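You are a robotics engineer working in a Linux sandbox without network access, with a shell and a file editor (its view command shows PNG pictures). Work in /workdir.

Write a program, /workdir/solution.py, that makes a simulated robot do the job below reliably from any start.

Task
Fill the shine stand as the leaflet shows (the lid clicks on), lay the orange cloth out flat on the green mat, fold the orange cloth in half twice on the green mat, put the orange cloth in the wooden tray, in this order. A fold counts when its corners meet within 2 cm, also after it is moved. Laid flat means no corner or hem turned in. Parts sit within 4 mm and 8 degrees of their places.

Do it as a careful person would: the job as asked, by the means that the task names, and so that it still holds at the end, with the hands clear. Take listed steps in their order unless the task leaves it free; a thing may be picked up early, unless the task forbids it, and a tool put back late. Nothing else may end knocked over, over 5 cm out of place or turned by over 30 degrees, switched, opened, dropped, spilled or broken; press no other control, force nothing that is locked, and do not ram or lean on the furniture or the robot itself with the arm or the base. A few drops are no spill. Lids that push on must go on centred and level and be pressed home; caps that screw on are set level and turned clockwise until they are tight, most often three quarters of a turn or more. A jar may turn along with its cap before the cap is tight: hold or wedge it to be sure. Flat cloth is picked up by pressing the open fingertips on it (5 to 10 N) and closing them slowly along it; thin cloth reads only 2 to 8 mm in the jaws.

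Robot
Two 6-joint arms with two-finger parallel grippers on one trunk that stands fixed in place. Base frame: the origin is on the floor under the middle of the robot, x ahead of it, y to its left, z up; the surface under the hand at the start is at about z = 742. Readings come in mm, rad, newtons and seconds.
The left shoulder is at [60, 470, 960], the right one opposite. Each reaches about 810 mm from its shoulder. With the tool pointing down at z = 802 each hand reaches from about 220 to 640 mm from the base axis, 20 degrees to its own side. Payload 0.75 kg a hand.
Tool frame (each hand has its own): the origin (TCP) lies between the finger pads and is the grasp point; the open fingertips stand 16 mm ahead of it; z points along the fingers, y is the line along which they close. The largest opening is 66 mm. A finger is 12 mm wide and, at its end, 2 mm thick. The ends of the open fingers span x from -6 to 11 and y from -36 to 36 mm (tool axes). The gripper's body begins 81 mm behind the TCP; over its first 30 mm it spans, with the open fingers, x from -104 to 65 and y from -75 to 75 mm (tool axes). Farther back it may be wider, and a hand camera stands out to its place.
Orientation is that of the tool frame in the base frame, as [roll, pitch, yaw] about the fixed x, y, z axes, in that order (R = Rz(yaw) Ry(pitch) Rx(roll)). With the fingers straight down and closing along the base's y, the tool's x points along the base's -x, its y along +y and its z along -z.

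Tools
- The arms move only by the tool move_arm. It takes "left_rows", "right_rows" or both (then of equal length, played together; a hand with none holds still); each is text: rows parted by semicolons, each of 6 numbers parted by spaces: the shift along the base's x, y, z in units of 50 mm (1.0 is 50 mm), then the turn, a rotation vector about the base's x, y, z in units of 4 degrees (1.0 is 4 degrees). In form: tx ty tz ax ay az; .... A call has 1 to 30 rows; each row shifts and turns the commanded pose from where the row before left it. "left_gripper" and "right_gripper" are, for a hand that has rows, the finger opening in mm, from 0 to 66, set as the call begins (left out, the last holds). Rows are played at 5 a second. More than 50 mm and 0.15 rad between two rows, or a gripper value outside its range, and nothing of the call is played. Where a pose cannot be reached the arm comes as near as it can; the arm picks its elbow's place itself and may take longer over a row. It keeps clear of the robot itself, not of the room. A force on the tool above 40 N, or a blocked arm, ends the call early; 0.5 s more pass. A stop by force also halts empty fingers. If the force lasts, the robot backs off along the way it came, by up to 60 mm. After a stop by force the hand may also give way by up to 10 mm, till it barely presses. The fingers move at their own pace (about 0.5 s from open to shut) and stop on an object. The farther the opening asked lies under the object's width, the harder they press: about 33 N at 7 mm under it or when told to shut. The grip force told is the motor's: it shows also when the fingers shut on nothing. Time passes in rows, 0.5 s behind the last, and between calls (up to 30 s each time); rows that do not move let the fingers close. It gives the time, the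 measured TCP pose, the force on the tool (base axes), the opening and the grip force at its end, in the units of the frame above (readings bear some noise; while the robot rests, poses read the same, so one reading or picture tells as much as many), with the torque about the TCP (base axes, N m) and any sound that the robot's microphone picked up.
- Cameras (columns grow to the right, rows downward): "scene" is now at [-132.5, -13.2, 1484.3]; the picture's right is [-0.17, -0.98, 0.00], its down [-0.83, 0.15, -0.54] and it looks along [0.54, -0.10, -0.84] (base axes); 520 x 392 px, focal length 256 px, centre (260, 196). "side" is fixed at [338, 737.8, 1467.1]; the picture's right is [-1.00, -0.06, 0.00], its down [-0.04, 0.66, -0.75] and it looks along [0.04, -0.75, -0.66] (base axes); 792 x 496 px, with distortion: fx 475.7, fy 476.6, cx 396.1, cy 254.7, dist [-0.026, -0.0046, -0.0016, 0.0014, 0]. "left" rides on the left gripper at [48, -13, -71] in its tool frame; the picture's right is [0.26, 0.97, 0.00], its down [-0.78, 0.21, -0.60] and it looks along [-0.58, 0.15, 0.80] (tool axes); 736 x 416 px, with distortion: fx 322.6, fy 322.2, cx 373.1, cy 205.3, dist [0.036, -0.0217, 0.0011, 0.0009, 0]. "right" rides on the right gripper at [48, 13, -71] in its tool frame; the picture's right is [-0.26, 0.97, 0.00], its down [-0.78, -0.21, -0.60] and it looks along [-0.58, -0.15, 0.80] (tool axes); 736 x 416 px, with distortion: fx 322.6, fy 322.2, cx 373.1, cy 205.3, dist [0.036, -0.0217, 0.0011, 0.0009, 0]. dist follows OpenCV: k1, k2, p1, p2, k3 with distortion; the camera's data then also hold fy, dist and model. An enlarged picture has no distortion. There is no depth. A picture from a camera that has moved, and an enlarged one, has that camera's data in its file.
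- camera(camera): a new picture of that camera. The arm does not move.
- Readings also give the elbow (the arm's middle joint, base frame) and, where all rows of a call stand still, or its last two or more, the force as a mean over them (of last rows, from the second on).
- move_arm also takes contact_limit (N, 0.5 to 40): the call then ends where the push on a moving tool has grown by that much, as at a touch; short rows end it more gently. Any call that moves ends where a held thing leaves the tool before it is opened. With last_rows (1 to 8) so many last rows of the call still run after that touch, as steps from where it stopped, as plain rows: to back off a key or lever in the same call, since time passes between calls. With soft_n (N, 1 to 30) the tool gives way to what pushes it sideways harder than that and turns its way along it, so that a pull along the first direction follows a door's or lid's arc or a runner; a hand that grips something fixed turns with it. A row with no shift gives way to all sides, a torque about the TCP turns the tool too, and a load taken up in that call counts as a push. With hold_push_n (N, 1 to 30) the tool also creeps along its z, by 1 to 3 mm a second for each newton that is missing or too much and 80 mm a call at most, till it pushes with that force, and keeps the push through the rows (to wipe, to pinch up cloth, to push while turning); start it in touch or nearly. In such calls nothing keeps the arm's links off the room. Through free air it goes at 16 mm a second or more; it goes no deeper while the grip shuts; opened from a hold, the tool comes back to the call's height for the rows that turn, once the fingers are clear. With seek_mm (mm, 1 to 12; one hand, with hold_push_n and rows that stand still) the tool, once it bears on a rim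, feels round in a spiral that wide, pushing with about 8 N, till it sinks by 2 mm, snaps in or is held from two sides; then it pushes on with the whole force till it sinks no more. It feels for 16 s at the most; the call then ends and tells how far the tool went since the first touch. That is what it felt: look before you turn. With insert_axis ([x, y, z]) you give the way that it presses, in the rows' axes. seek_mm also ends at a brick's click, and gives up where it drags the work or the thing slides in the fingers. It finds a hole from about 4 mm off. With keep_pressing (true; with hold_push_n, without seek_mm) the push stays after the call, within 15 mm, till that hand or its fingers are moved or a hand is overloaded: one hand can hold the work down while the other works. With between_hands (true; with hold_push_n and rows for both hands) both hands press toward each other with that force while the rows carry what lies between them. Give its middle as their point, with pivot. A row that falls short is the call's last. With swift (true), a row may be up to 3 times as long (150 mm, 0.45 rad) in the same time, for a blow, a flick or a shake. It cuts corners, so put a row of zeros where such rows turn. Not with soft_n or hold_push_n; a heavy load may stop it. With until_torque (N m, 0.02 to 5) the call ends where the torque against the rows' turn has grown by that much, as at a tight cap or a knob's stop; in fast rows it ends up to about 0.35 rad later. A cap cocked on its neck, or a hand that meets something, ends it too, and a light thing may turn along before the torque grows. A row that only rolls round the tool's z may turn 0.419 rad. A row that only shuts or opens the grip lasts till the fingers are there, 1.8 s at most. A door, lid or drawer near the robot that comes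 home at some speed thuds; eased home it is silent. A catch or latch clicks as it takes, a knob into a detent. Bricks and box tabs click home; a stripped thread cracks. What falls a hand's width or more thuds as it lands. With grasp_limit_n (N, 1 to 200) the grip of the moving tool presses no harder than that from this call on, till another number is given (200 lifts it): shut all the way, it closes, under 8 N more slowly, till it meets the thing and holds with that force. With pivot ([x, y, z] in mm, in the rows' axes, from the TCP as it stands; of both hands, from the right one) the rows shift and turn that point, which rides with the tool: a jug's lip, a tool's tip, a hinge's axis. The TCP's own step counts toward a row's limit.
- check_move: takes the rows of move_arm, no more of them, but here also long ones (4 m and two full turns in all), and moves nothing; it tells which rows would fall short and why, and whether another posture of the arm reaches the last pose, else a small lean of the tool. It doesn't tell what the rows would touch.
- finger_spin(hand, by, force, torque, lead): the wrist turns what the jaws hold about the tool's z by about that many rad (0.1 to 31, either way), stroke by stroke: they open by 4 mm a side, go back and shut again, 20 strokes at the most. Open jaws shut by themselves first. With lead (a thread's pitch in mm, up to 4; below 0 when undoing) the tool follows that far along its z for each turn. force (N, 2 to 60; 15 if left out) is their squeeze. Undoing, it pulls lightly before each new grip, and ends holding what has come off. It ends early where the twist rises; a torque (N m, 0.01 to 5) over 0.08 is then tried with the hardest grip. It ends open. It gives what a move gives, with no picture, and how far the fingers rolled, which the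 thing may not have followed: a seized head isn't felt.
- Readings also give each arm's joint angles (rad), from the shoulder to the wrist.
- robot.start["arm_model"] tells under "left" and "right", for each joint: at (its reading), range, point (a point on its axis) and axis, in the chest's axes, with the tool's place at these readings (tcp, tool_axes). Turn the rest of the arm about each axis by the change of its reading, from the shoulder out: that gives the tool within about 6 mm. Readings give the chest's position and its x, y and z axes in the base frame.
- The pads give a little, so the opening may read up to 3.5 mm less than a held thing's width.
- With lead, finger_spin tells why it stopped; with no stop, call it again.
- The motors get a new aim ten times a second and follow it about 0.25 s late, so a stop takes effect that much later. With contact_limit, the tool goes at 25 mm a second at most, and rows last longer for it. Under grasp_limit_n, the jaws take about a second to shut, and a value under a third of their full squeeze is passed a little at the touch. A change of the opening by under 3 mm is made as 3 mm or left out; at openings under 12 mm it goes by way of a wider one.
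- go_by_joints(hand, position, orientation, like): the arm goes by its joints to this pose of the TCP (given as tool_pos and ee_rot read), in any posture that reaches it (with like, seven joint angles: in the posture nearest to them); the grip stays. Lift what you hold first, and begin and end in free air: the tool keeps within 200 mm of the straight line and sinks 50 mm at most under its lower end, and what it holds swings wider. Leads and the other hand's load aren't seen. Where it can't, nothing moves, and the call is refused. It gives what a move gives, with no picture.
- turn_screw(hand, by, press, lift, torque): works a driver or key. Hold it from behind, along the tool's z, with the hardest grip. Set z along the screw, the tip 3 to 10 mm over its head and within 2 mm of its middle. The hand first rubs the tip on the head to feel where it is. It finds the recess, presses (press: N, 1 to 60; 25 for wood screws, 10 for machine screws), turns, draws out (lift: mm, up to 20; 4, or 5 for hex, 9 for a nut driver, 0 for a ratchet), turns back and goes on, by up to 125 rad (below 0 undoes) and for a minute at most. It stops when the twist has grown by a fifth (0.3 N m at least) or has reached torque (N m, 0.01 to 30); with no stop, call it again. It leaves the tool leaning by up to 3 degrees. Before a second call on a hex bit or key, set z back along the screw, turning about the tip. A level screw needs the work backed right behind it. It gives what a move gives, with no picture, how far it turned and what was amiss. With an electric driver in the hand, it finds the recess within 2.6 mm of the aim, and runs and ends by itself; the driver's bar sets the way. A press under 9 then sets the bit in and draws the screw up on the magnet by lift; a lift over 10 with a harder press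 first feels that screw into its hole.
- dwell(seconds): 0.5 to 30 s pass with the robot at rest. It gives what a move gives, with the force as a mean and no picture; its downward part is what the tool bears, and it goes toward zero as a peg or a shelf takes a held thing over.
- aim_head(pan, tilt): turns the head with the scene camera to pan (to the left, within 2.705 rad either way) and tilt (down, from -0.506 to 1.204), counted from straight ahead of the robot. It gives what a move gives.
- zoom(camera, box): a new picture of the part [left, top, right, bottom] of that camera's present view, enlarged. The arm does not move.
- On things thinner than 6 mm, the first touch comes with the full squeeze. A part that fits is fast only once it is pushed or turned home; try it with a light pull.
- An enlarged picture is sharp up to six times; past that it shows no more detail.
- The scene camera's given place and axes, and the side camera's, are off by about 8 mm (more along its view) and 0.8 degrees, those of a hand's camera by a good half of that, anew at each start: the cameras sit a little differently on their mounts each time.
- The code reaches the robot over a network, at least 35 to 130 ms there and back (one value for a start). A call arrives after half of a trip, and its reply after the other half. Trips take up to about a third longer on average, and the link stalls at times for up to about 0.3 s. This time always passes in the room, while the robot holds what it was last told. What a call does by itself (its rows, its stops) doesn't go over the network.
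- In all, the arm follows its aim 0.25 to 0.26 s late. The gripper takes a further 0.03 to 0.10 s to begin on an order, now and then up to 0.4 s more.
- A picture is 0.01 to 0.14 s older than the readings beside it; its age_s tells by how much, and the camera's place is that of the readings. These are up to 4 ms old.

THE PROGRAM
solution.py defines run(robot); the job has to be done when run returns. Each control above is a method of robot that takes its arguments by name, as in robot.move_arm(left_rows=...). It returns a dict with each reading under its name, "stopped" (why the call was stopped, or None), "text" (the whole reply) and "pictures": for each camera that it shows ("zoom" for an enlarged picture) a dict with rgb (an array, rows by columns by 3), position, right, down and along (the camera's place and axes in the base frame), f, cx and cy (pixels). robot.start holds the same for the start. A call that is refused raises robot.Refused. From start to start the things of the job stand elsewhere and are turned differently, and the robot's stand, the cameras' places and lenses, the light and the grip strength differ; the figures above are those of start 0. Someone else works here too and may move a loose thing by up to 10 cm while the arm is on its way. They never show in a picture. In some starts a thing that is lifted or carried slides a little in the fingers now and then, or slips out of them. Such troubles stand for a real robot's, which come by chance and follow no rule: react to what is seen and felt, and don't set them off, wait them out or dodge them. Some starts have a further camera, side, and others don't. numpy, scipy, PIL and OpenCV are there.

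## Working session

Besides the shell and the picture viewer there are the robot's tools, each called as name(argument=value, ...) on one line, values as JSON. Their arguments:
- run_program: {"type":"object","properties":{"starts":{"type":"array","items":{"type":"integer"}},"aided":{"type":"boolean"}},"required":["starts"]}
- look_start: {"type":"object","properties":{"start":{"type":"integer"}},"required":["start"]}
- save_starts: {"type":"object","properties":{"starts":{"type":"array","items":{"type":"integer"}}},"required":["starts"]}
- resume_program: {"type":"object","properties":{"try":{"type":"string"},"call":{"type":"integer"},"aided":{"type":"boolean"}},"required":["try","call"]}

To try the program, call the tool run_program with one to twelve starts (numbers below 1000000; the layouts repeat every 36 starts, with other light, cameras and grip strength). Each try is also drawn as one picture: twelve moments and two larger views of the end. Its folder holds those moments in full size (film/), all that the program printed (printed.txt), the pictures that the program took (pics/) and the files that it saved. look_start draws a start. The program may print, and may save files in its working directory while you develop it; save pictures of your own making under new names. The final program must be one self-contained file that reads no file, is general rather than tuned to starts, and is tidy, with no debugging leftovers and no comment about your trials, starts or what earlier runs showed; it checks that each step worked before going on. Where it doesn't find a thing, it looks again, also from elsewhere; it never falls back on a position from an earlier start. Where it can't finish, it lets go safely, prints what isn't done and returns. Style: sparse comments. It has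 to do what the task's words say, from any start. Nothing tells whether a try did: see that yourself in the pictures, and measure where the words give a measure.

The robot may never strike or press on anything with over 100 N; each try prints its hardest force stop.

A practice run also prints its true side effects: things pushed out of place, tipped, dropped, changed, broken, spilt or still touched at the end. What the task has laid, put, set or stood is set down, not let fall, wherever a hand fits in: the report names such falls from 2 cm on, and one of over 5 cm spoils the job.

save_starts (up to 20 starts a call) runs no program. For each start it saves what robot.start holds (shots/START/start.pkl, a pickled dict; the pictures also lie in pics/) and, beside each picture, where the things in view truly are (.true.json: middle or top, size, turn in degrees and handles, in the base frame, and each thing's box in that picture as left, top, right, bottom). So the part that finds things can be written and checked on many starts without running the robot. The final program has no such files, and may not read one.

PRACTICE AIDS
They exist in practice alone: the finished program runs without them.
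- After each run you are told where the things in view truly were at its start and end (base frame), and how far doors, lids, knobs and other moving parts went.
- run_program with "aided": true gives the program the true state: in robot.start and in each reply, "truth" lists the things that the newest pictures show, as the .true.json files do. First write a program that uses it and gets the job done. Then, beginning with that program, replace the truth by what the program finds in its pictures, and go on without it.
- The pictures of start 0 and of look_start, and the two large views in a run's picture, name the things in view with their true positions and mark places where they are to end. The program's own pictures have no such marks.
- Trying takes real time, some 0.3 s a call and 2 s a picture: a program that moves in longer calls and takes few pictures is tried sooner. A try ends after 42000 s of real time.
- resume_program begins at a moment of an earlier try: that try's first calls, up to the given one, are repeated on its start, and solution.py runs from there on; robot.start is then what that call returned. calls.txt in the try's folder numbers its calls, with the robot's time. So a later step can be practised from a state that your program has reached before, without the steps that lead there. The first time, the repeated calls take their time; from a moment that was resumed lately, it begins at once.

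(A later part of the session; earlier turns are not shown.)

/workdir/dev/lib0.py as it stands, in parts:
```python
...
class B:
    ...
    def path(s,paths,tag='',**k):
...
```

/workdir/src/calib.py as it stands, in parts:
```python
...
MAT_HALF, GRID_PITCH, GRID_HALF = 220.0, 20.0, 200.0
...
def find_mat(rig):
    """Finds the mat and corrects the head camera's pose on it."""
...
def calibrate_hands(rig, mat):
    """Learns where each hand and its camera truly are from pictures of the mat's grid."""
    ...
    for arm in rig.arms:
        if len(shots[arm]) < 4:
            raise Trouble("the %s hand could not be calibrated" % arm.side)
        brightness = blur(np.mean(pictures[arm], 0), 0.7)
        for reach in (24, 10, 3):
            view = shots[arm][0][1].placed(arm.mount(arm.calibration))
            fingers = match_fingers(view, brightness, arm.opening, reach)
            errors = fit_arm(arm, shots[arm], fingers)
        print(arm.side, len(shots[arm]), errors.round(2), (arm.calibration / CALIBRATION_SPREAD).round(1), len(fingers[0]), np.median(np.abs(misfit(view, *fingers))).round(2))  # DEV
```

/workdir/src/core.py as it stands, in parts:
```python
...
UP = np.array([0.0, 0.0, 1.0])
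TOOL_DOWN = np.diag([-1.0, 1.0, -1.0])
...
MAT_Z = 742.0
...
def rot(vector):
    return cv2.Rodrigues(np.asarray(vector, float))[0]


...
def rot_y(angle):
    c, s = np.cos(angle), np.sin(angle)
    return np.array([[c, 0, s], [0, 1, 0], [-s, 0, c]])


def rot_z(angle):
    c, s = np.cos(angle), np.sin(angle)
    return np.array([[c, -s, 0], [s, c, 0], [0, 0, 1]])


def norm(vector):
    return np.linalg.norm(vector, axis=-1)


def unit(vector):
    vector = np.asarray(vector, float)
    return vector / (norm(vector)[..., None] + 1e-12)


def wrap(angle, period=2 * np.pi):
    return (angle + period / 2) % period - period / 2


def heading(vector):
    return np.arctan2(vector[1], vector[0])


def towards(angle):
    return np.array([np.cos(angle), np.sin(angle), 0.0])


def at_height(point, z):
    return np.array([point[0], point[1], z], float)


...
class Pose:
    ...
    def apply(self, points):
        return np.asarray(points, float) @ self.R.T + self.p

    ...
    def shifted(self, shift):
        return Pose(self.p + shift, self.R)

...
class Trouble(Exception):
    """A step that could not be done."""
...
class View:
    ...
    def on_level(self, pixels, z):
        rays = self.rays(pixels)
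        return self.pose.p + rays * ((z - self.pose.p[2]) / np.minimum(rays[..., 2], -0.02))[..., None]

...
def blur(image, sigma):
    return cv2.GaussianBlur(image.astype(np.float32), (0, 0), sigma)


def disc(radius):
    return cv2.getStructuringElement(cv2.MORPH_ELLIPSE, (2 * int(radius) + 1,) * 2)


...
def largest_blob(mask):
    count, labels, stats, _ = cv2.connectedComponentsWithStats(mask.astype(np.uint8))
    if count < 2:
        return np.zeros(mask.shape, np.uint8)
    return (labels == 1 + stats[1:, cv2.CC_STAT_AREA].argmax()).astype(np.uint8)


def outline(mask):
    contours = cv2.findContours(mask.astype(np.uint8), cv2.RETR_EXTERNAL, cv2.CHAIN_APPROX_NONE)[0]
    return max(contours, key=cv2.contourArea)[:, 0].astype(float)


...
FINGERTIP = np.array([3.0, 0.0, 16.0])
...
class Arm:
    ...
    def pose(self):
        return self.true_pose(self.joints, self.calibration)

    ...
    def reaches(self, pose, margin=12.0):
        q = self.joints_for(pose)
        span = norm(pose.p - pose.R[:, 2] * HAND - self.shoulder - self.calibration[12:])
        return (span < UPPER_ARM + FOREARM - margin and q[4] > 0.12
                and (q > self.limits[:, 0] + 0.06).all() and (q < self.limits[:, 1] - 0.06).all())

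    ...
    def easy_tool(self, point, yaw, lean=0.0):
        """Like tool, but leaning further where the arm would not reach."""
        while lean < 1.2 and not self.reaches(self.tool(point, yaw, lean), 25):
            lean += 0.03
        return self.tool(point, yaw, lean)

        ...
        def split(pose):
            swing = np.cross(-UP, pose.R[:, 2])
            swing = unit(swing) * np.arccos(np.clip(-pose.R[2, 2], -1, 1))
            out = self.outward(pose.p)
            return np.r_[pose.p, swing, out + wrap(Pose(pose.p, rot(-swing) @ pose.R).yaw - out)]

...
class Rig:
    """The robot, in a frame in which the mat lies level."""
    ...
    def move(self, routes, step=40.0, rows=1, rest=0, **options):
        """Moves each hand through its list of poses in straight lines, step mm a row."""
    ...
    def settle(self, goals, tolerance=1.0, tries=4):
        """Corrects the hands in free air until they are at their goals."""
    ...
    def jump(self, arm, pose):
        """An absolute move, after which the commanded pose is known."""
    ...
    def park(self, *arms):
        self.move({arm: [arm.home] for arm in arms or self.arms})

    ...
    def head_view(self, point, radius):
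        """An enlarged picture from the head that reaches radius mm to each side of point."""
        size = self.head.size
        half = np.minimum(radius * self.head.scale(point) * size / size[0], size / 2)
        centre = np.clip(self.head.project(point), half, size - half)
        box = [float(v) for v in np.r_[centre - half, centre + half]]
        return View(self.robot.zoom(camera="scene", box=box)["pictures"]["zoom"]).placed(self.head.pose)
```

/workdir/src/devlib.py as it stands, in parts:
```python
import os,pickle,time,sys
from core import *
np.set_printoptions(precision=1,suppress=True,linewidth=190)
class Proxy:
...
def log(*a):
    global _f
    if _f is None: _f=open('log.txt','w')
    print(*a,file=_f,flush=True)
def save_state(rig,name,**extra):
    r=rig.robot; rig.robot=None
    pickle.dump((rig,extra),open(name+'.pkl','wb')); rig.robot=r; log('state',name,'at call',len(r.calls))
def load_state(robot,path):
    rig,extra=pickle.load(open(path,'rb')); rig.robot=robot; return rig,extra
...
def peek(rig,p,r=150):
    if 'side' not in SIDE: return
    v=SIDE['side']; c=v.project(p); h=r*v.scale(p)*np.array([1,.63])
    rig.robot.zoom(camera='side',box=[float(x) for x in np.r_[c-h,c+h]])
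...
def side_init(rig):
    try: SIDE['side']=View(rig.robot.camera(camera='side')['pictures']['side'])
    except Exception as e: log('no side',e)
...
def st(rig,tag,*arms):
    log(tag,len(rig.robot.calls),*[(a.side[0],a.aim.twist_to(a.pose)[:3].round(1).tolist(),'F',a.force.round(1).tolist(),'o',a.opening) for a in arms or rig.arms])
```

View /workdir/tmp/v.png

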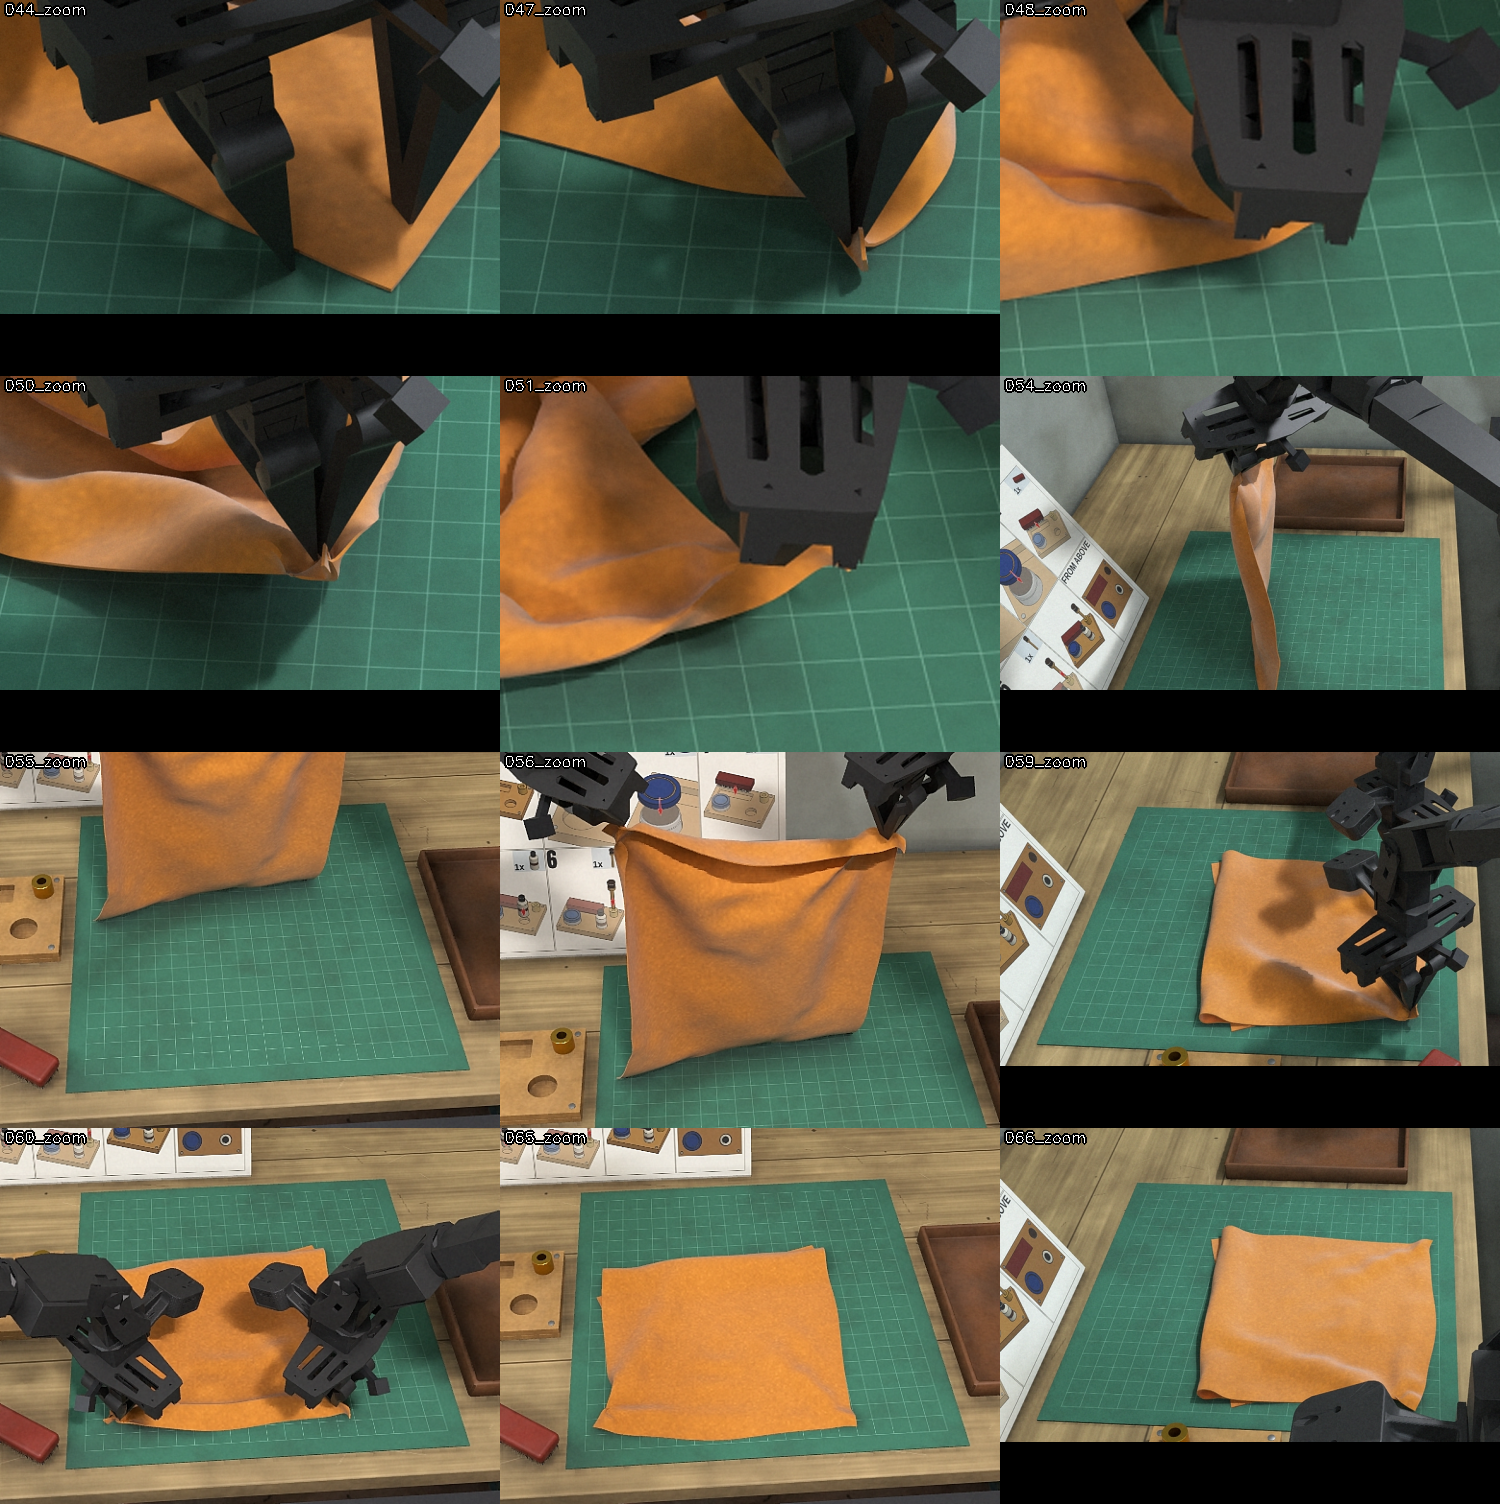

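```bash
cd /workdir
cd src; cat > clear.py <<'E'
from core import *

# ---------------------------------------------------------------- clearance

class Solid:
    """An upright box with rounded upright edges, from the table to top; a cylinder if half is zero."""

    def __init__(self, pose, half, radius, top):
        self.pose, self.half, self.radius, self.top = pose, np.array(half, float), radius, top

    def distance(self, points):
        out = np.abs(self.pose.local(points)[:, :2]) - self.half
        side = norm(np.maximum(out, 0)) + np.minimum(out.max(1), 0) - self.radius
        above = points[:, 2] - self.top
        return np.where((side > 0) & (above > 0), np.hypot(side, above), np.maximum(side, above))


def post(point, radius, top):
    return Solid(Pose(point), (0, 0), radius, top)


def block(low, high, pitch=14.0):
    axes = [np.linspace(a, b, int(np.ceil(abs(b - a) / pitch)) + 1) for a, b in zip(low, high)]
    return np.stack(np.meshgrid(*axes), -1).reshape(-1, 3)


HAND_BODY = np.concatenate([block((-38, -76, -112), (32, 76, -81)), block((-108, -24, -150), (-38, 24, -81)),
                            block((30, -30, -95), (66, 30, -58)), block((-40, -36, -220), (30, 36, -120), 24)])


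def hand_points(opening):
    """Points on the hand, in the tool's frame."""
    finger = np.concatenate([block((-6 - 0.3 * (16 - z), 0, z), (11 + 0.06 * (16 - z), min(2.5 + 0.72 * (16 - z), 42), z), 7)
                             for z in (16, 11, 5, -2, -10, -20, -33, -48, -65)]) + [0, opening / 2, 0]
    return np.concatenate([finger, finger * [1, -1, 1], HAND_BODY])


def clearance(pose, solids, points):
    points = pose.apply(points)
    return min([solid.distance(points).min() for solid in solids], default=999.0)
E
cat > clothvis.py <<'E'
from core import *
from calib import *

# ---------------------------------------------------------------- seeing the cloth

CLOTH_SIDE = 300.0


def chroma(rgb):
    logs = np.log(blur(rgb, 0.8) + 8)
    return logs[..., :2] - logs[..., 1:]


def cloth_mask(view, mat):
    """Orange on the mat, and where it goes on past the mat's edge."""
    pixels = np.stack(np.meshgrid(*map(np.arange, view.size)), -1)
    beyond = np.abs(mat.local(view.on_level(pixels, MAT_Z))[..., :2]).max(-1) - MAT_HALF
    tint = chroma(view.rgb)
    red, light = tint[..., 0], blur(view.rgb[..., 0], 0.8)
    sure = cv2.erode(largest_blob((beyond < -4) & (red > 0.2) & (tint[..., 1] > 0.25)), disc(3)) > 0
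    if sure.sum() < 200:
        return None
    cloth, bright = np.median(red[sure]), np.median(light[sure])
    rim = (beyond > 4) & (beyond < 14) & (light > 0.4 * bright)
    wood = np.percentile(red[rim], 40) if rim.any() else 0.4 * cloth
    green = (beyond < -4) & (red < -0.2)
    dull = np.median(light[green]) if green.any() else 0.3 * bright
    on_mat = (beyond < -1.5) & (red > 0.08) & ((light > (bright + dull) / 2) | (red > 0.6 * cloth))
    off_mat = (beyond < 90) & (red > 0.3 * wood + 0.7 * cloth) & (light > 0.75 * bright)
    mask = cv2.morphologyEx((on_mat | off_mat).astype(np.uint8), cv2.MORPH_OPEN, disc(1))
    labels = cv2.connectedComponents(mask)[1]
    return ndimage.binary_fill_holes(labels == np.bincount(labels[sure & (mask > 0)]).argmax())


def even_outline(view, mask, z):
    """The mask's outline at height z, anticlockwise, a point to the millimetre."""
    points = view.on_level(ndimage.gaussian_filter1d(outline(mask), 0.8, axis=0, mode="wrap"), z)
    if cv2.contourArea(points[:, :2].astype(np.float32), True) < 0:
        points = points[::-1]
    points = np.r_[points, points[:1]]
    run = np.r_[0, np.cumsum(norm(np.diff(points, axis=0)))]
    return np.stack([np.interp(np.arange(0, run[-1]), run, column) for column in points.T], -1)


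class Corner:
    """A corner of an outline, from straight lines fitted to either side of it."""

    def __init__(self, edge, index, span=32):
        self.index = index
        lines = []
        for side in (-1, 1):
            points = edge[(index + side * np.arange(6, span)) % len(edge), :2]
            direction = np.linalg.svd(points - points.mean(0))[2][0]
            lines.append((points.mean(0), direction * np.sign(direction @ (points[-1] - points[0]))))
        (a, u), (b, v) = lines
        self.angle = np.arccos(np.clip(u @ v, -1, 1))
        self.inward = heading(u + v)
        meet = a + u * np.linalg.lstsq(np.c_[u, -v], b - a, rcond=None)[0][0]
        self.p = at_height(meet if norm(meet - edge[index, :2]) < 7 else edge[index], MAT_Z)
        self.bluntness = norm(meet - edge[index, :2])


class ClothShape:
    def __init__(self, view, mask, z=MAT_Z + 2):
        self.view, self.mask = view, mask
        self.edge = edge = even_outline(view, mask, z)
        flat = edge[:, :2].astype(np.float32)
        self.area = cv2.contourArea(flat)
        moments = cv2.moments(flat)
        self.centre = np.array([moments["m10"] / moments["m00"], moments["m01"] / moments["m00"], MAT_Z])
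        before, after = unit(edge - np.roll(edge, 16, 0)), unit(np.roll(edge, -16, 0) - edge)
        turn = np.arctan2(np.cross(before, after)[:, 2], (before * after).sum(1))
        sharp = (turn == ndimage.maximum_filter1d(turn, 31, mode="wrap")) & (turn > 0.8)
        self.corners = [Corner(edge, index) for index in np.flatnonzero(sharp)]

    def box(self):
        """The smallest box round the cloth: its pose, turned least from the base's axes, and its sides."""
        centre, size, angle = cv2.minAreaRect(self.edge[:, :2].astype(np.float32))
        yaw = wrap(np.radians(angle), np.pi / 2)
        swapped = abs(np.sin(np.radians(angle) - yaw)) > 0.5
        return Pose(at_height(centre, MAT_Z), rot_z(yaw)), np.array(size[::-1] if swapped else size)

    def extremes(self):
        """The outermost corners: near left, near right, far right, far left."""
        local = self.box()[0].local(self.edge)[:, :2]
        return [Corner(self.edge, (local @ way).argmax()) for way in ((-1, 1), (-1, -1), (1, -1), (1, 1))]


def see_cloth(rig, mat, point=None, radius=330):
    for _ in range(2):
        view = rig.head_view(mat.p - [25, 0, 0] if point is None else point, radius)
        mask = cloth_mask(view, mat)
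        if mask is not None:
            return ClothShape(view, mask)
        point, radius = None, 450
    raise Trouble("the cloth was not found on the mat")
E
cat >> devlib.py <<'E'
def begin(robot):
    from calib import find_mat,calibrate_hands
    robot=Proxy(robot); rig=Rig(robot)
    for arm in rig.arms: rig.jump(arm,arm.home)
    mat=find_mat(rig); tm=np.array(robot.truth['green mat']['top'])
    calibrate_hands(rig,mat); rig.park(); save_state(rig,'cal',mat=mat,true_mat=tm); side_init(rig); TM.append(tm)
    return rig,mat
TM=[]
def resume(robot,path):
    rig,ex=load_state(Proxy(robot),'/workdir/runs/'+path+'.pkl'); TM.append(ex['true_mat']); side_init(rig); return rig,ex['mat']
def checkpoint(rig,mat,name): save_state(rig,name,mat=mat,true_mat=TM[0])
def start_no(): return int(os.getcwd().split('start')[-1].split('_')[0])
def ctruth(rig,tag=''):
    t=rig.robot.truth.get('orange cloth')
    if not t or not TM: return
    c=np.array(t['own_corners'])-TM[0]
    log(tag,len(rig.robot.calls),'TRUE',c.astype(int).tolist(),t['lies_open'],t['top_z'],'sides',norm(c-np.roll(c,-1,0)))
    return c
E
sed -i 's/^        print(arm.side, len(shots/        log(arm.side, len(shots/; s/^from core import \*$/from core import *\nfrom devlib import */' calib.py
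cd ..; cat > src/exp.py <<'E'
from devlib import *
from calib import *
from clothvis import *
from clear import *
rad=np.radians
def tip_pose(arm,tip,yaw,tilt=0.,roll=0.):
    while True:
        R=rot_z(yaw)@rot_y(-tilt)@rot([roll,0,0])@TOOL_DOWN
        low=max((-R@[x,0,16])[2] for x in(-3,9))
        p=Pose(at_height(tip-R@FINGERTIP,tip[2]+low),R)
        if arm.reaches(p,18) or tilt>1.0: return p
        tilt+=.03
def air_pose(arm,tip,yaw,lean=0.):
    p=arm.easy_tool(tip+UP*16,yaw,lean); return Pose(tip-p.R@FINGERTIP,p.R)
def pinch(rig,g,opening,force=5,look=False):
    rig.move({a:[g[a].shifted(UP*110),g[a].shifted(UP*18)] for a in g},grip=opening)
    rig.settle({a:g[a].shifted(UP*14) for a in g},1.5,3)
    rig.move({a:[g[a]] for a in g},step=5,free=False)
    rig.move({a:[g[a]] for a in g},rows=2,push=-UP*force); st(rig,'press',*g)
    rig.move({a:[g[a]] for a in g},rows=6,push=-UP*force,grip=0,grasp_limit_n=30); st(rig,'closed',*g)
def flatten(rig,mat):
    L,R=rig.arms
    s=see_cloth(rig,mat); ctruth(rig,'start'); log([(mat.local(c.p)[:2].round().tolist(),int(np.degrees(c.angle)),round(c.bluntness,1)) for c in s.corners])
    cs=sorted([c for c in s.corners if c.angle<2 and c.bluntness<5],key=lambda c:c.p[0])
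    pairs=[(a,b) for a in cs for b in cs if 230<(b.index-a.index)%len(s.edge)<340]
    a,b=min(pairs,key=lambda p:p[0].p[0]+p[1].p[0]-(p[0].p[1]-p[1].p[1]))
    g={arm:tip_pose(arm,c.p+towards(c.inward)*24+UP*1.5,c.inward) for arm,c in((L,a),(R,b))}
    pinch(rig,g,30)
    y=np.clip(-135-mat.p[1],-10,55); near=-190; far=near+300
    def pair(x,z,w=262): return {a:air_pose(a,mat.apply([x,y+s*w/2,z]),-s*rad(45)) for a,s in((L,1),(R,-1))}
    def route(*ps): return {a:[p[a] for p in ps] for a in rig.arms}
    rig.move({a:[g[a].shifted(UP*40)] for a in g},step=15)
    rig.move(route(pair(-40,200),pair(20,360),pair(far+10,355)),step=30,rest=3); st(rig,'hang'); peek(rig,mat.p+[60,40,130],380);ctruth(rig,'hang')
    rig.move(route(pair(far+5,325),pair(far-40,270),pair(near+60,45),pair(near+16,6)),step=20); st(rig,'laid'); peek(rig,mat.p,300); ctruth(rig,'laid')
    rig.move(route(pair(near+16,6)),grip=30,rows=2)
    rig.move(route(pair(near+10,100,280)),step=20); rig.park()
    s=see_cloth(rig,mat); ctruth(rig,'flat'); log([mat.local(c.p)[:2].round().tolist() for c in s.extremes()],s.area/9e4)
    return s
def fold1(rig,mat,s,v):
    L,R=rig.arms; nl,nr,fr,fl=s.extremes(); box,_=s.box(); ex=box.R[:,0]; ey=box.R[:,1]
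    g={};routes={}
    for arm,c,t,sg in((L,nl,fl,1),(R,nr,fr,-1)):
        y0=box.yaw-sg*rad(v['y0']); y1=box.yaw-sg*rad(v['y1'])
        a=c.p+ex*v['ix']-sg*ey*v['iy']; b=t.p-ex*(v['ix']-v['over'])-sg*ey*v['iy']
        g[arm]=tip_pose(arm,a+UP*1.5,y0,rad(v.get('t0',0)))
        routes[arm]=[air_pose(arm,a+(b-a)*f+UP*z,y0+(y1-y0)*f) for f,z in((.06,35),(.25,95),(.5,125),(.75,95),(.95,35),(1,10))]
    pinch(rig,g,v['o']); peek(rig,g[L].p,70)
    rig.move({a:r[:3] for a,r in routes.items()},step=20); st(rig,'mid'); peek(rig,s.centre+UP*60,250)
    rig.move({a:r[3:] for a,r in routes.items()},step=20); st(rig,'over'); peek(rig,L.aim.p,90); ctruth(rig,'over')
    rig.move({a:[a.aim] for a in g},grip=30,rows=2)
    rig.move({a:[a.aim.shifted(UP*90)] for a in g},step=20); rig.park()
    s=see_cloth(rig,mat,s.centre+ex*75,220); ctruth(rig,'fold1')
    return s
E
cat > solution.py <<'E'
import sys; sys.path.insert(0,'/workdir/src')
from exp import *
V={0:dict(y0=45,y1=135,ix=16,iy=16,o=28,over=0),1:dict(y0=45,y1=45,ix=16,iy=16,o=28,over=0),2:dict(y0=90,y1=90,ix=9,iy=10,o=30,over=0),
   3:dict(y0=90,y1=90,ix=18,iy=10,o=28,over=0),14:dict(y0=45,y1=100,ix=11,iy=11,o=22,over=0),6:dict(y0=135,y1=135,ix=11,iy=11,o=36,over=0)}
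def run(robot):
    rig,mat=begin(robot)
    s=flatten(rig,mat); checkpoint(rig,mat,'flat')
    fold1(rig,mat,s,V[start_no()]); checkpoint(rig,mat,'fold1')
E
```

```text
(no output)
```

run_program(starts=[0,1,2,3,14,6], aided=true)

```text
start 0: the program ran to its end; ended at 98 s after 65 calls; force stops 0; side effects: none; picture: runs/008_start0/film.png
truly, at the start (base frame, mm): small wax tin middle [300.0, 303.0, 754.0], turned -103.0 degrees; white lotion bottle middle [324.0, 372.0, 775.0], turned -62.0 degrees; red shine brush middle [318.0, 179.0, 755.0], turned 57.0 degrees; dauber middle [405.0, 330.0, 797.0], turned -90.0 degrees; blue tin lid middle [480.0, 353.0, 745.0], turned -23.0 degrees; orange cloth middle [514.0, -100.0, 753.0], its own corners [[633.0, -42.0, 745.0], [636.0, -200.0, 743.0], [414.0, -211.0, 743.0], [396.0, 55.0, 743.0]], 52% lying open; green mat top [495.0, -100.0, 742.0], turned -90.0 degrees; wooden tray top [465.0, -450.0, 745.0], turned -90.0 degrees; steel shank middle [355.0, 450.0, 762.0], turned 0.0 degrees
truly, at the end (base frame, mm): small wax tin middle [300.0, 303.0, 754.0], turned -103.0 degrees; white lotion bottle middle [324.0, 372.0, 775.0], turned -62.0 degrees; red shine brush middle [318.0, 179.0, 755.0], turned 57.0 degrees; dauber middle [405.0, 330.0, 797.0], turned -90.0 degrees; blue tin lid middle [480.0, 353.0, 745.0], turned -23.0 degrees; orange cloth middle [514.0, -228.0, 754.0], its own corners [[560.0, -85.0, 744.0], [582.0, -307.0, 743.0], [307.0, -245.0, 750.0], [527.0, -294.0, 743.0]], 42% lying open; green mat top [495.0, -100.0, 742.0], turned -90.0 degrees; wooden tray top [465.0, -450.0, 745.0], turned -90.0 degrees; steel shank middle [355.0, 450.0, 762.0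], turned 0.0 degrees; pale heel lift middle [355.0, 541.0, 763.0], turned -90.0 degrees; dark heel lift middle [355.0, 636.0, 763.0], turned -90.0 degrees; cork filler middle [460.0, 450.0, 762.0], turned 0.0 degrees; dark heel lift middle [460.0, 541.0, 763.0], turned -90.0 degrees

start 1: the program ran to its end; ended at 101 s after 62 calls; force stops 0; side effects: none; picture: runs/008_start1/film.png
truly, at the start (base frame, mm): small wax tin middle [241.0, 160.0, 754.0], turned 138.0 degrees; white lotion bottle middle [260.0, 334.0, 775.0], turned 57.0 degrees; red shine brush middle [347.0, 161.0, 756.0], turned 128.0 degrees; dauber middle [355.0, 330.0, 797.0], turned -90.0 degrees; blue tin lid middle [252.0, 263.0, 745.0], turned 96.0 degrees; orange cloth middle [457.0, -59.0, 753.0], its own corners [[545.0, 43.0, 744.0], [607.0, -102.0, 743.0], [417.0, -199.0, 743.0], [280.0, 29.0, 743.0]], 52% lying open; green mat top [445.0, -100.0, 742.0], turned -90.0 degrees; wooden tray top [415.0, -450.0, 745.0], turned -90.0 degrees; cork filler middle [410.0, 450.0, 762.0], turned 0.0 degrees; steel shank middle [305.0, 450.0, 762.0], turned 0.0 degrees; dark heel lift middle [410.0, 541.0, 763.0], turned -90.0 degrees; steel toe plate middle [516.0, 538.0, 761.0], turned -90.0 degrees; pale heel lift middle [305.0, 541.0, 763.0], turned -90.0 degrees; pale heel lift middle [410.0, 636.0, 763.0], turned -90.0 degrees; ribbed top piece middle [515.0, 636.0, 763.0], turned -90.0 degrees; dark heel lift middle [305.0, 636.0, 763.0], turned -90.0 degrees
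truly, at the end (base frame, mm): small wax tin middle [241.0, 160.0, 754.0], turned 138.0 degrees; white lotion bottle middle [260.0, 334.0, 775.0], turned 57.0 degrees; red shine brush middle [347.0, 161.0, 756.0], turned 128.0 degrees; dauber middle [355.0, 330.0, 797.0], turned -90.0 degrees; blue tin lid middle [252.0, 263.0, 745.0], turned 96.0 degrees; orange cloth middle [453.0, -60.0, 752.0], its own corners [[542.0, 47.0, 744.0], [603.0, -95.0, 743.0], [407.0, -208.0, 743.0], [273.0, 33.0, 743.0]], 56% lying open; green mat top [445.0, -100.0, 742.0], turned -90.0 degrees; wooden tray top [415.0, -450.0, 745.0], turned -90.0 degrees; steel shank middle [305.0, 450.0, 762.0], turned 0.0 degrees; pale heel lift middle [305.0, 541.0, 763.0], turned -90.0 degrees; wooden tray middle [415.0, -450.0, 753.0], turned -90.0 degrees; cork filler middle [410.0, 450.0, 762.0], turned 0.0 degrees; dark heel lift middle [410.0, 541.0, 763.0], turned -90.0 degrees; dark heel lift middle [305.0, 636.0, 763.0], turned -90.0 degrees; pale heel lift middle [410.0, 636.0, 763.0], turned -90.0 degrees; steel toe plate middle [516.0, 538.0, 761.0], turned -90.0 degrees

start 2: the program ran to its end; ended at 98 s after 62 calls; force stops 0; side effects: none; picture: runs/008_start2/film.png
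truly, at the start (base frame, mm): small wax tin middle [346.0, 220.0, 754.0], turned -91.0 degrees; white lotion bottle middle [277.0, 337.0, 775.0], turned 16.0 degrees; red shine brush middle [412.0, 205.0, 755.0], turned -93.0 degrees; dauber middle [405.0, 330.0, 797.0], turned -90.0 degrees; blue tin lid middle [487.0, 374.0, 745.0], turned 3.0 degrees; orange cloth middle [465.0, -57.0, 753.0], its own corners [[538.0, 55.0, 744.0], [622.0, -76.0, 743.0], [438.0, -206.0, 743.0], [276.0, 5.0, 743.0]], 52% lying open; green mat top [495.0, -100.0, 742.0], turned -90.0 degrees; wooden tray top [465.0, -450.0, 745.0], turned -90.0 degrees; steel shank middle [355.0, 450.0, 762.0], turned 0.0 degrees; cork filler middle [460.0, 450.0, 762.0], turned 0.0 degrees
truly, at the end (base frame, mm): small wax tin middle [346.0, 220.0, 754.0], turned -91.0 degrees; white lotion bottle middle [277.0, 337.0, 775.0], turned 16.0 degrees; red shine brush middle [412.0, 205.0, 755.0], turned -93.0 degrees; dauber middle [405.0, 330.0, 797.0], turned -90.0 degrees; blue tin lid middle [487.0, 374.0, 745.0], turned 3.0 degrees; orange cloth middle [516.0, -194.0, 754.0], its own corners [[480.0, -153.0, 744.0], [629.0, -258.0, 743.0], [305.0, -235.0, 751.0], [527.0, -225.0, 748.0]], 33% lying open; green mat top [495.0, -100.0, 742.0], turned -90.0 degrees; wooden tray top [465.0, -450.0, 745.0], turned -90.0 degrees; steel shank middle [355.0, 450.0, 762.0], turned 0.0 degrees; pale heel lift middle [355.0, 541.0, 763.0], turned -90.0 degrees; dark heel lift middle [355.0, 636.0, 763.0], turned -90.0 degrees; cork filler middle [460.0, 450.0, 762.0], turned 0.0 degrees; dark heel lift middle [460.0, 541.0, 763.0], turned -90.0 degrees; wooden tray middle [465.0, -450.0, 753.0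], turned -90.0 degrees; pale heel lift middle [460.0, 636.0, 763.0], turned -90.0 degrees

start 3: the program ran to its end; ended at 101 s after 65 calls; force stops 0; side effects: none; picture: runs/008_start3/film.png
truly, at the start (base frame, mm): small wax tin middle [305.0, 183.0, 754.0], turned 148.0 degrees; white lotion bottle middle [502.0, 366.0, 775.0], turned 154.0 degrees; red shine brush middle [406.0, 233.0, 755.0], turned -81.0 degrees; dauber middle [405.0, 330.0, 797.0], turned -90.0 degrees; blue tin lid middle [332.0, 305.0, 745.0], turned -2.0 degrees; orange cloth middle [461.0, -102.0, 753.0], its own corners [[550.0, -2.0, 744.0], [613.0, -147.0, 743.0], [410.0, -242.0, 743.0], [287.0, -8.0, 743.0]], 52% lying open; green mat top [495.0, -100.0, 742.0], turned -90.0 degrees; wooden tray top [465.0, -450.0, 745.0], turned -90.0 degrees; steel shank middle [355.0, 450.0, 762.0], turned 0.0 degrees; cork filler middle [460.0, 450.0, 762.0], turned 0.0 degrees; pale heel lift middle [355.0, 541.0, 763.0], turned -90.0 degrees; dark heel lift middle [460.0, 541.0, 763.0], turned -90.0 degrees
truly, at the end (base frame, mm): small wax tin middle [305.0, 183.0, 754.0], turned 148.0 degrees; white lotion bottle middle [502.0, 366.0, 775.0], turned 154.0 degrees; red shine brush middle [406.0, 233.0, 755.0], turned -81.0 degrees; dauber middle [405.0, 330.0, 797.0], turned -90.0 degrees; blue tin lid middle [332.0, 305.0, 745.0], turned -2.0 degrees; orange cloth middle [511.0, -210.0, 754.0], its own corners [[515.0, -95.0, 744.0], [614.0, -310.0, 743.0], [301.0, -231.0, 750.0], [541.0, -322.0, 747.0]], 40% lying open; green mat top [495.0, -100.0, 742.0], turned -90.0 degrees; wooden tray top [465.0, -450.0, 745.0], turned -90.0 degrees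; pale heel lift middle [355.0, 541.0, 763.0], turned -90.0 degrees; steel shank middle [355.0, 450.0, 762.0], turned 0.0 degrees; dark heel lift middle [355.0, 636.0, 763.0], turned -90.0 degrees; dark heel lift middle [460.0, 541.0, 763.0], turned -90.0 degrees; cork filler middle [460.0, 450.0, 762.0], turned 0.0 degrees; pale heel lift middle [460.0, 636.0, 763.0], turned -90.0 degrees

start 14: the program ran to its end; ended at 95 s after 61 calls; force stops 0; side effects: none; picture: runs/008_start14/film.png
truly, at the start (base frame, mm): small wax tin middle [255.0, 252.0, 754.0], turned 127.0 degrees; white lotion bottle middle [319.0, 380.0, 775.0], turned 158.0 degrees; red shine brush middle [340.0, 201.0, 755.0], turned -108.0 degrees; dauber middle [355.0, 330.0, 797.0], turned -90.0 degrees; blue tin lid middle [245.0, 359.0, 745.0], turned -142.0 degrees; orange cloth middle [498.0, -142.0, 753.0], its own corners [[602.0, -55.0, 744.0], [644.0, -208.0, 743.0], [432.0, -278.0, 743.0], [331.0, -29.0, 743.0]], 53% lying open; green mat top [445.0, -100.0, 742.0], turned -90.0 degrees; wooden tray top [415.0, -450.0, 745.0], turned -90.0 degrees; cork filler middle [410.0, 450.0, 762.0], turned 0.0 degrees; steel shank middle [305.0, 450.0, 762.0], turned 0.0 degrees; dark heel lift middle [410.0, 541.0, 763.0], turned -90.0 degrees; pale heel lift middle [305.0, 541.0, 763.0], turned -90.0 degrees; steel toe plate middle [516.0, 538.0, 761.0], turned -90.0 degrees
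truly, at the end (base frame, mm): small wax tin middle [255.0, 252.0, 754.0], turned 127.0 degrees; white lotion bottle middle [319.0, 380.0, 775.0], turned 158.0 degrees; red shine brush middle [340.0, 201.0, 755.0], turned -108.0 degrees; dauber middle [355.0, 330.0, 797.0], turned -90.0 degrees; blue tin lid middle [245.0, 359.0, 745.0], turned -142.0 degrees; orange cloth middle [468.0, -231.0, 752.0], its own corners [[497.0, -110.0, 744.0], [520.0, -290.0, 743.0], [252.0, -245.0, 749.0], [461.0, -236.0, 743.0]], 38% lying open; green mat top [445.0, -100.0, 742.0], turned -90.0 degrees; wooden tray top [415.0, -450.0, 745.0], turned -90.0 degrees; steel shank middle [305.0, 450.0, 762.0], turned 0.0 degrees; pale heel lift middle [305.0, 541.0, 763.0], turned -90.0 degrees; dark heel lift middle [305.0, 636.0, 763.0], turned -90.0 degrees; cork filler middle [410.0, 450.0, 762.0], turned 0.0 degrees; dark heel lift middle [410.0, 541.0, 763.0], turned -90.0 degrees; pale heel lift middle [410.0, 636.0, 763.0], turned -90.0 degrees; steel toe plate middle [516.0, 538.0, 761.0], turned -90.0 degrees

start 6: the program ran to its end; ended at 105 s after 68 calls; force stops 0; side effects: none; picture: runs/008_start6/film.png
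truly, at the start (base frame, mm): small wax tin middle [318.0, 138.0, 756.0], turned -92.0 degrees; white lotion bottle middle [314.0, 367.0, 775.0], turned -25.0 degrees; red shine brush middle [323.0, 255.0, 755.0], turned 140.0 degrees; dauber middle [405.0, 330.0, 797.0], turned -90.0 degrees; blue tin lid middle [543.0, 363.0, 745.0], turned -177.0 degrees; orange cloth middle [486.0, -140.0, 753.0], its own corners [[595.0, -63.0, 744.0], [622.0, -219.0, 743.0], [403.0, -266.0, 743.0], [335.0, -11.0, 743.0]], 52% lying open; green mat top [495.0, -100.0, 742.0], turned -90.0 degrees; wooden tray top [465.0, -450.0, 745.0], turned -90.0 degrees; steel shank middle [355.0, 450.0, 762.0], turned 0.0 degrees; cork filler middle [460.0, 450.0, 762.0], turned 0.0 degrees
truly, at the end (base frame, mm): small wax tin middle [318.0, 138.0, 756.0], turned -92.0 degrees; white lotion bottle middle [314.0, 367.0, 775.0], turned -25.0 degrees; red shine brush middle [323.0, 255.0, 755.0], turned 140.0 degrees; dauber middle [405.0, 330.0, 797.0], turned -90.0 degrees; blue tin lid middle [543.0, 363.0, 745.0], turned -177.0 degrees; orange cloth middle [535.0, -171.0, 758.0], its own corners [[590.0, -59.0, 744.0], [628.0, -218.0, 743.0], [618.0, -266.0, 743.0], [393.0, -205.0, 759.0]], 31% lying open; green mat top [495.0, -100.0, 742.0], turned -90.0 degrees; wooden tray top [465.0, -450.0, 745.0], turned -90.0 degrees; steel shank middle [355.0, 450.0, 762.0], turned 0.0 degrees; pale heel lift middle [355.0, 541.0, 763.0], turned -90.0 degrees; dark heel lift middle [355.0, 636.0, 763.0], turned -90.0 degrees; cork filler middle [460.0, 450.0, 762.0], turned 0.0 degrees; wooden tray middle [465.0, -450.0, 753.0], turned -90.0 degrees; dark heel lift middle [460.0,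 541.0, 763.0], turned -90.0 degrees; pale heel lift middle [460.0, 636.0, 763.0], turned -90.0 degrees
```

```bash
cd /workdir; cat runs/008_start0/log.txt; grep -E "^(flat|fold1|over .*TRUE|closed|STOP)" runs/008_start{1,2,3,14,6}/log.txt | sed 's/runs.008_//;s/.log.txt//'
```

```text
left 6 [0.1 0.2 0.1 0.2 0.1 0.2] [-0.3 -0.2  0.1 -0.1 -1.   1.  -0.6 -0.2  1.  -0.1  1.3  1.2  0.4 -0.4 -0.1] 61 0.26
right 7 [0.1 0.2 0.1 0.1 0.2 0.1 0.1] [-0.2 -0.3 -0.4  0.7  0.2 -1.1 -0.7 -1.  -0.5 -0.5  0.2 -0.6  1.4 -0.4 -0.7] 64 0.17
state cal at call 31
start 33 TRUE [[138, 58, 3], [141, -100, 1], [-81, -111, 1], [-99, 155, 1]] 0.52 783.0 sides [158.  222.3 266.6 256.1]
[([140.0, 58.0], 89, np.float64(1.6)), ([-99.0, 154.0], 88, np.float64(1.3)), ([-81.0, -111.0], 86, np.float64(2.3)), ([137.0, -101.0], 105, np.float64(2.7))]
press 39 ('l', [6.7, 4.5, -0.1], 'F', [-1.4, 9.9, 10.9], 'o', 30.0) ('r', [5.0, -7.1, -0.3], 'F', [3.9, -4.4, 12.6], 'o', 30.0)
closed 40 ('l', [5.4, 4.7, 0.4], 'F', [-3.6, 11.4, 9.6], 'o', 0.8) ('r', [4.9, -7.3, -0.3], 'F', [3.2, -5.0, 12.5], 'o', 2.7)
hang 42 ('l', [-0.4, 1.0, 2.9], 'F', [-7.1, 5.2, -2.0], 'o', 0.4) ('r', [3.4, -1.1, -0.2], 'F', [1.4, 1.0, 2.2], 'o', 2.3)
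hang 43 TRUE [[96, 23, 2], [91, -175, 9], [116, -147, 364], [92, -159, 67]] 0.19 1106.0 sides [198.2 357.  298.2 193.3]
laid 44 ('l', [-7.2, -7.5, 0.6], 'F', [4.9, -6.6, -2.7], 'o', 0.4) ('r', [-1.2, 5.6, 3.1], 'F', [1.6, 0.4, 4.3], 'o', 1.6)
laid 45 TRUE [[65, 15, 2], [87, -207, 1], [-177, -138, 22], [31, -194, 1]] 0.41 790.0 sides [223.1 273.7 216.4 211.7]
flat 49 TRUE [[65, 15, 2], [87, -207, 1], [-188, -145, 8], [32, -194, 1]] 0.42 791.0 sides [223.1 282.  225.5 211.6]
[[-180.0, -149.0], [5.0, -212.0], [179.0, -158.0], [65.0, 15.0]] 0.4579058420013973
state flat at call 49
press 55 ('l', [-28.0, 106.7, 118.9], 'F', [2.0, -13.4, -1.7], 'o', 27.7) ('r', [-5.6, 7.6, 229.2], 'F', [8.3, 3.2, 1.1], 'o', 27.3)
closed 56 ('l', [-28.0, 107.3, 120.2], 'F', [0.1, 0.8, -1.8], 'o', 0.0) ('r', [-6.3, 7.2, 229.4], 'F', [4.4, 2.1, -0.1], 'o', 0.0)
mid 58 ('l', [-115.2, -7.8, 52.8], 'F', [-1.3, 4.0, 1.1], 'o', 0.0) ('r', [-63.1, -5.5, 145.5], 'F', [-8.3, -3.0, -3.7], 'o', 0.0)
over 60 ('l', [-120.6, -7.1, 38.3], 'F', [0.5, 0.3, 2.3], 'o', 0.0) ('r', [-60.2, -5.5, 151.6], 'F', [1.3, 0.1, 1.7], 'o', 0.0)
over 61 TRUE [[65, 15, 2], [87, -207, 1], [-188, -145, 8], [32, -194, 1]] 0.42 791.0 sides [223.1 282.  225.5 211.6]
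fold1 65 TRUE [[65, 15, 2], [87, -207, 1], [-188, -145, 8], [32, -194, 1]] 0.42 791.0 sides [223.1 282.  225.5 211.6]
state fold1 at call 65
start1:closed 37 ('l', [3.9, 4.7, 0.5], 'F', [1.0, 5.3, 15.6], 'o', 4.0) ('r', [6.6, -3.8, 1.9], 'F', [1.2, -7.7, 12.5], 'o', 0.0)
start1:STOPPED 38 stopped in row 3 (left hand): the held thing left the tool; the commanded pose is now the measured one
start1:flat 46 TRUE [[97, 146, 2], [162, -2, 1], [-34, -102, 1], [-169, 136, 1]] 0.54 783.0 sides [161.6 220.  273.6 266.2]
start1:STOPPED 47 stopped in row 13 (left hand): the arm was blocked (arm near the other arm); the commanded pose is now the measured one
start1:closed 53 ('l', [-7.6, 4.3, 19.0], 'F', [-0.9, 0.4, 3.6], 'o', 0.0) ('r', [-3.9, -2.5, 0.6], 'F', [2.6, -0.7, 6.9], 'o', 0.0)
start1:over 58 TRUE [[97, 146, 2], [164, -2, 2], [-38, -108, 1], [-172, 133, 1]] 0.56 785.0 sides [162.5 228.1 275.7 269.3]
start1:fold1 62 TRUE [[97, 147, 2], [158, 5, 1], [-38, -108, 1], [-172, 133, 1]] 0.56 785.0 sides [154.6 226.2 275.7 269.4]
start2:closed 37 ('l', [6.7, 3.5, 0.6], 'F', [-2.8, 11.3, 10.5], 'o', 0.0) ('r', [3.4, -7.0, 0.3], 'F', [1.9, -6.8, 11.3], 'o', 2.2)
start2:flat 46 TRUE [[-15, -53, 2], [134, -158, 1], [-190, -135, 9], [32, -125, 6]] 0.33 793.0 sides [182.3 324.9 222.2  86.1]
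start2:closed 53 ('l', [4.6, 28.4, 96.2], 'F', [0.9, 8.0, 12.7], 'o', 0.0) ('r', [-8.5, -30.1, 95.9], 'F', [2.0, -11.8, -10.6], 'o', 0.0)
start2:over 58 TRUE [[-15, -53, 2], [134, -158, 1], [-190, -135, 9], [32, -125, 6]] 0.33 793.0 sides [182.3 324.9 222.2  86.1]
start2:fold1 62 TRUE [[-15, -53, 2], [134, -158, 1], [-190, -135, 9], [32, -125, 6]] 0.33 793.0 sides [182.3 324.9 222.2  86.1]
start3:closed 40 ('l', [6.9, 6.7, -1.0], 'F', [0.4, 7.5, 11.6], 'o', 0.0) ('r', [5.2, -10.3, -0.5], 'F', [1.2, -8.9, 11.3], 'o', 3.3)
start3:flat 49 TRUE [[20, 5, 2], [119, -210, 1], [-194, -131, 8], [46, -222, 5]] 0.4 786.0 sides [236.7 322.9 256.7 228.5]
start3:closed 56 ('l', [-62.4, 62.6, 141.8], 'F', [8.6, -6.8, -1.0], 'o', 0.0) ('r', [-0.1, 11.9, 237.9], 'F', [3.5, 3.5, 1.2], 'o', 0.0)
start3:over 61 TRUE [[20, 5, 2], [119, -210, 1], [-194, -131, 8], [46, -222, 5]] 0.4 786.0 sides [236.7 322.9 256.7 228.5]
start3:fold1 65 TRUE [[20, 5, 2], [119, -210, 1], [-194, -131, 8], [46, -222, 5]] 0.4 786.0 sides [236.7 322.9 256.7 228.5]
start14:closed 36 ('l', [0.7, 0.7, -0.8], 'F', [-0.1, -0.4, 9.3], 'o', 0.0) ('r', [-0.1, -0.8, -1.2], 'F', [1.3, 1.3, 8.3], 'o', 2.9)
start14:flat 45 TRUE [[52, -10, 2], [75, -190, 1], [-193, -145, 7], [16, -136, 1]] 0.38 779.0 sides [181.5 271.8 209.3 131. ]
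start14:closed 52 ('l', [-6.2, 97.7, 116.7], 'F', [-0.2, 2.5, -0.6], 'o', 0.0) ('r', [-30.5, -25.4, 239.1], 'F', [3.8, 1.1, 0.4], 'o', 0.0)
start14:over 57 TRUE [[52, -10, 2], [75, -190, 1], [-193, -145, 7], [16, -136, 1]] 0.38 779.0 sides [181.5 271.8 209.3 131. ]
start14:fold1 61 TRUE [[52, -10, 2], [75, -190, 1], [-193, -145, 7], [16, -136, 1]] 0.38 779.0 sides [181.5 271.8 209.3 131. ]
start6:closed 43 ('l', [1.3, 4.2, 0.2], 'F', [2.7, 0.4, 12.5], 'o', 4.1) ('r', [4.6, -5.3, 0.6], 'F', [2.8, -6.2, 10.5], 'o', 0.0)
start6:STOPPED 44 stopped in row 3 (left hand): the held thing left the tool; the commanded pose is now the measured one
start6:flat 52 TRUE [[98, 40, 2], [127, -119, 1], [-96, -168, 1], [-163, 96, 1]] 0.55 782.0 sides [161.6 228.3 272.4 266.9]
start6:closed 59 ('l', [-2.6, -2.5, 5.7], 'F', [0.7, -1.0, 1.3], 'o', 0.0) ('r', [-0.9, -0.5, -0.1], 'F', [0.0, -0.1, 7.9], 'o', 2.2)
start6:over 64 TRUE [[95, 41, 2], [133, -118, 1], [130, -166, 18], [-100, -102, 25]] 0.3 797.0 sides [163.5  51.  238.8 242.9]
start6:fold1 68 TRUE [[95, 41, 2], [133, -118, 1], [123, -166, 1], [-102, -105, 17]] 0.31 791.0 sides [163.5  49.  233.7 245.7]
```

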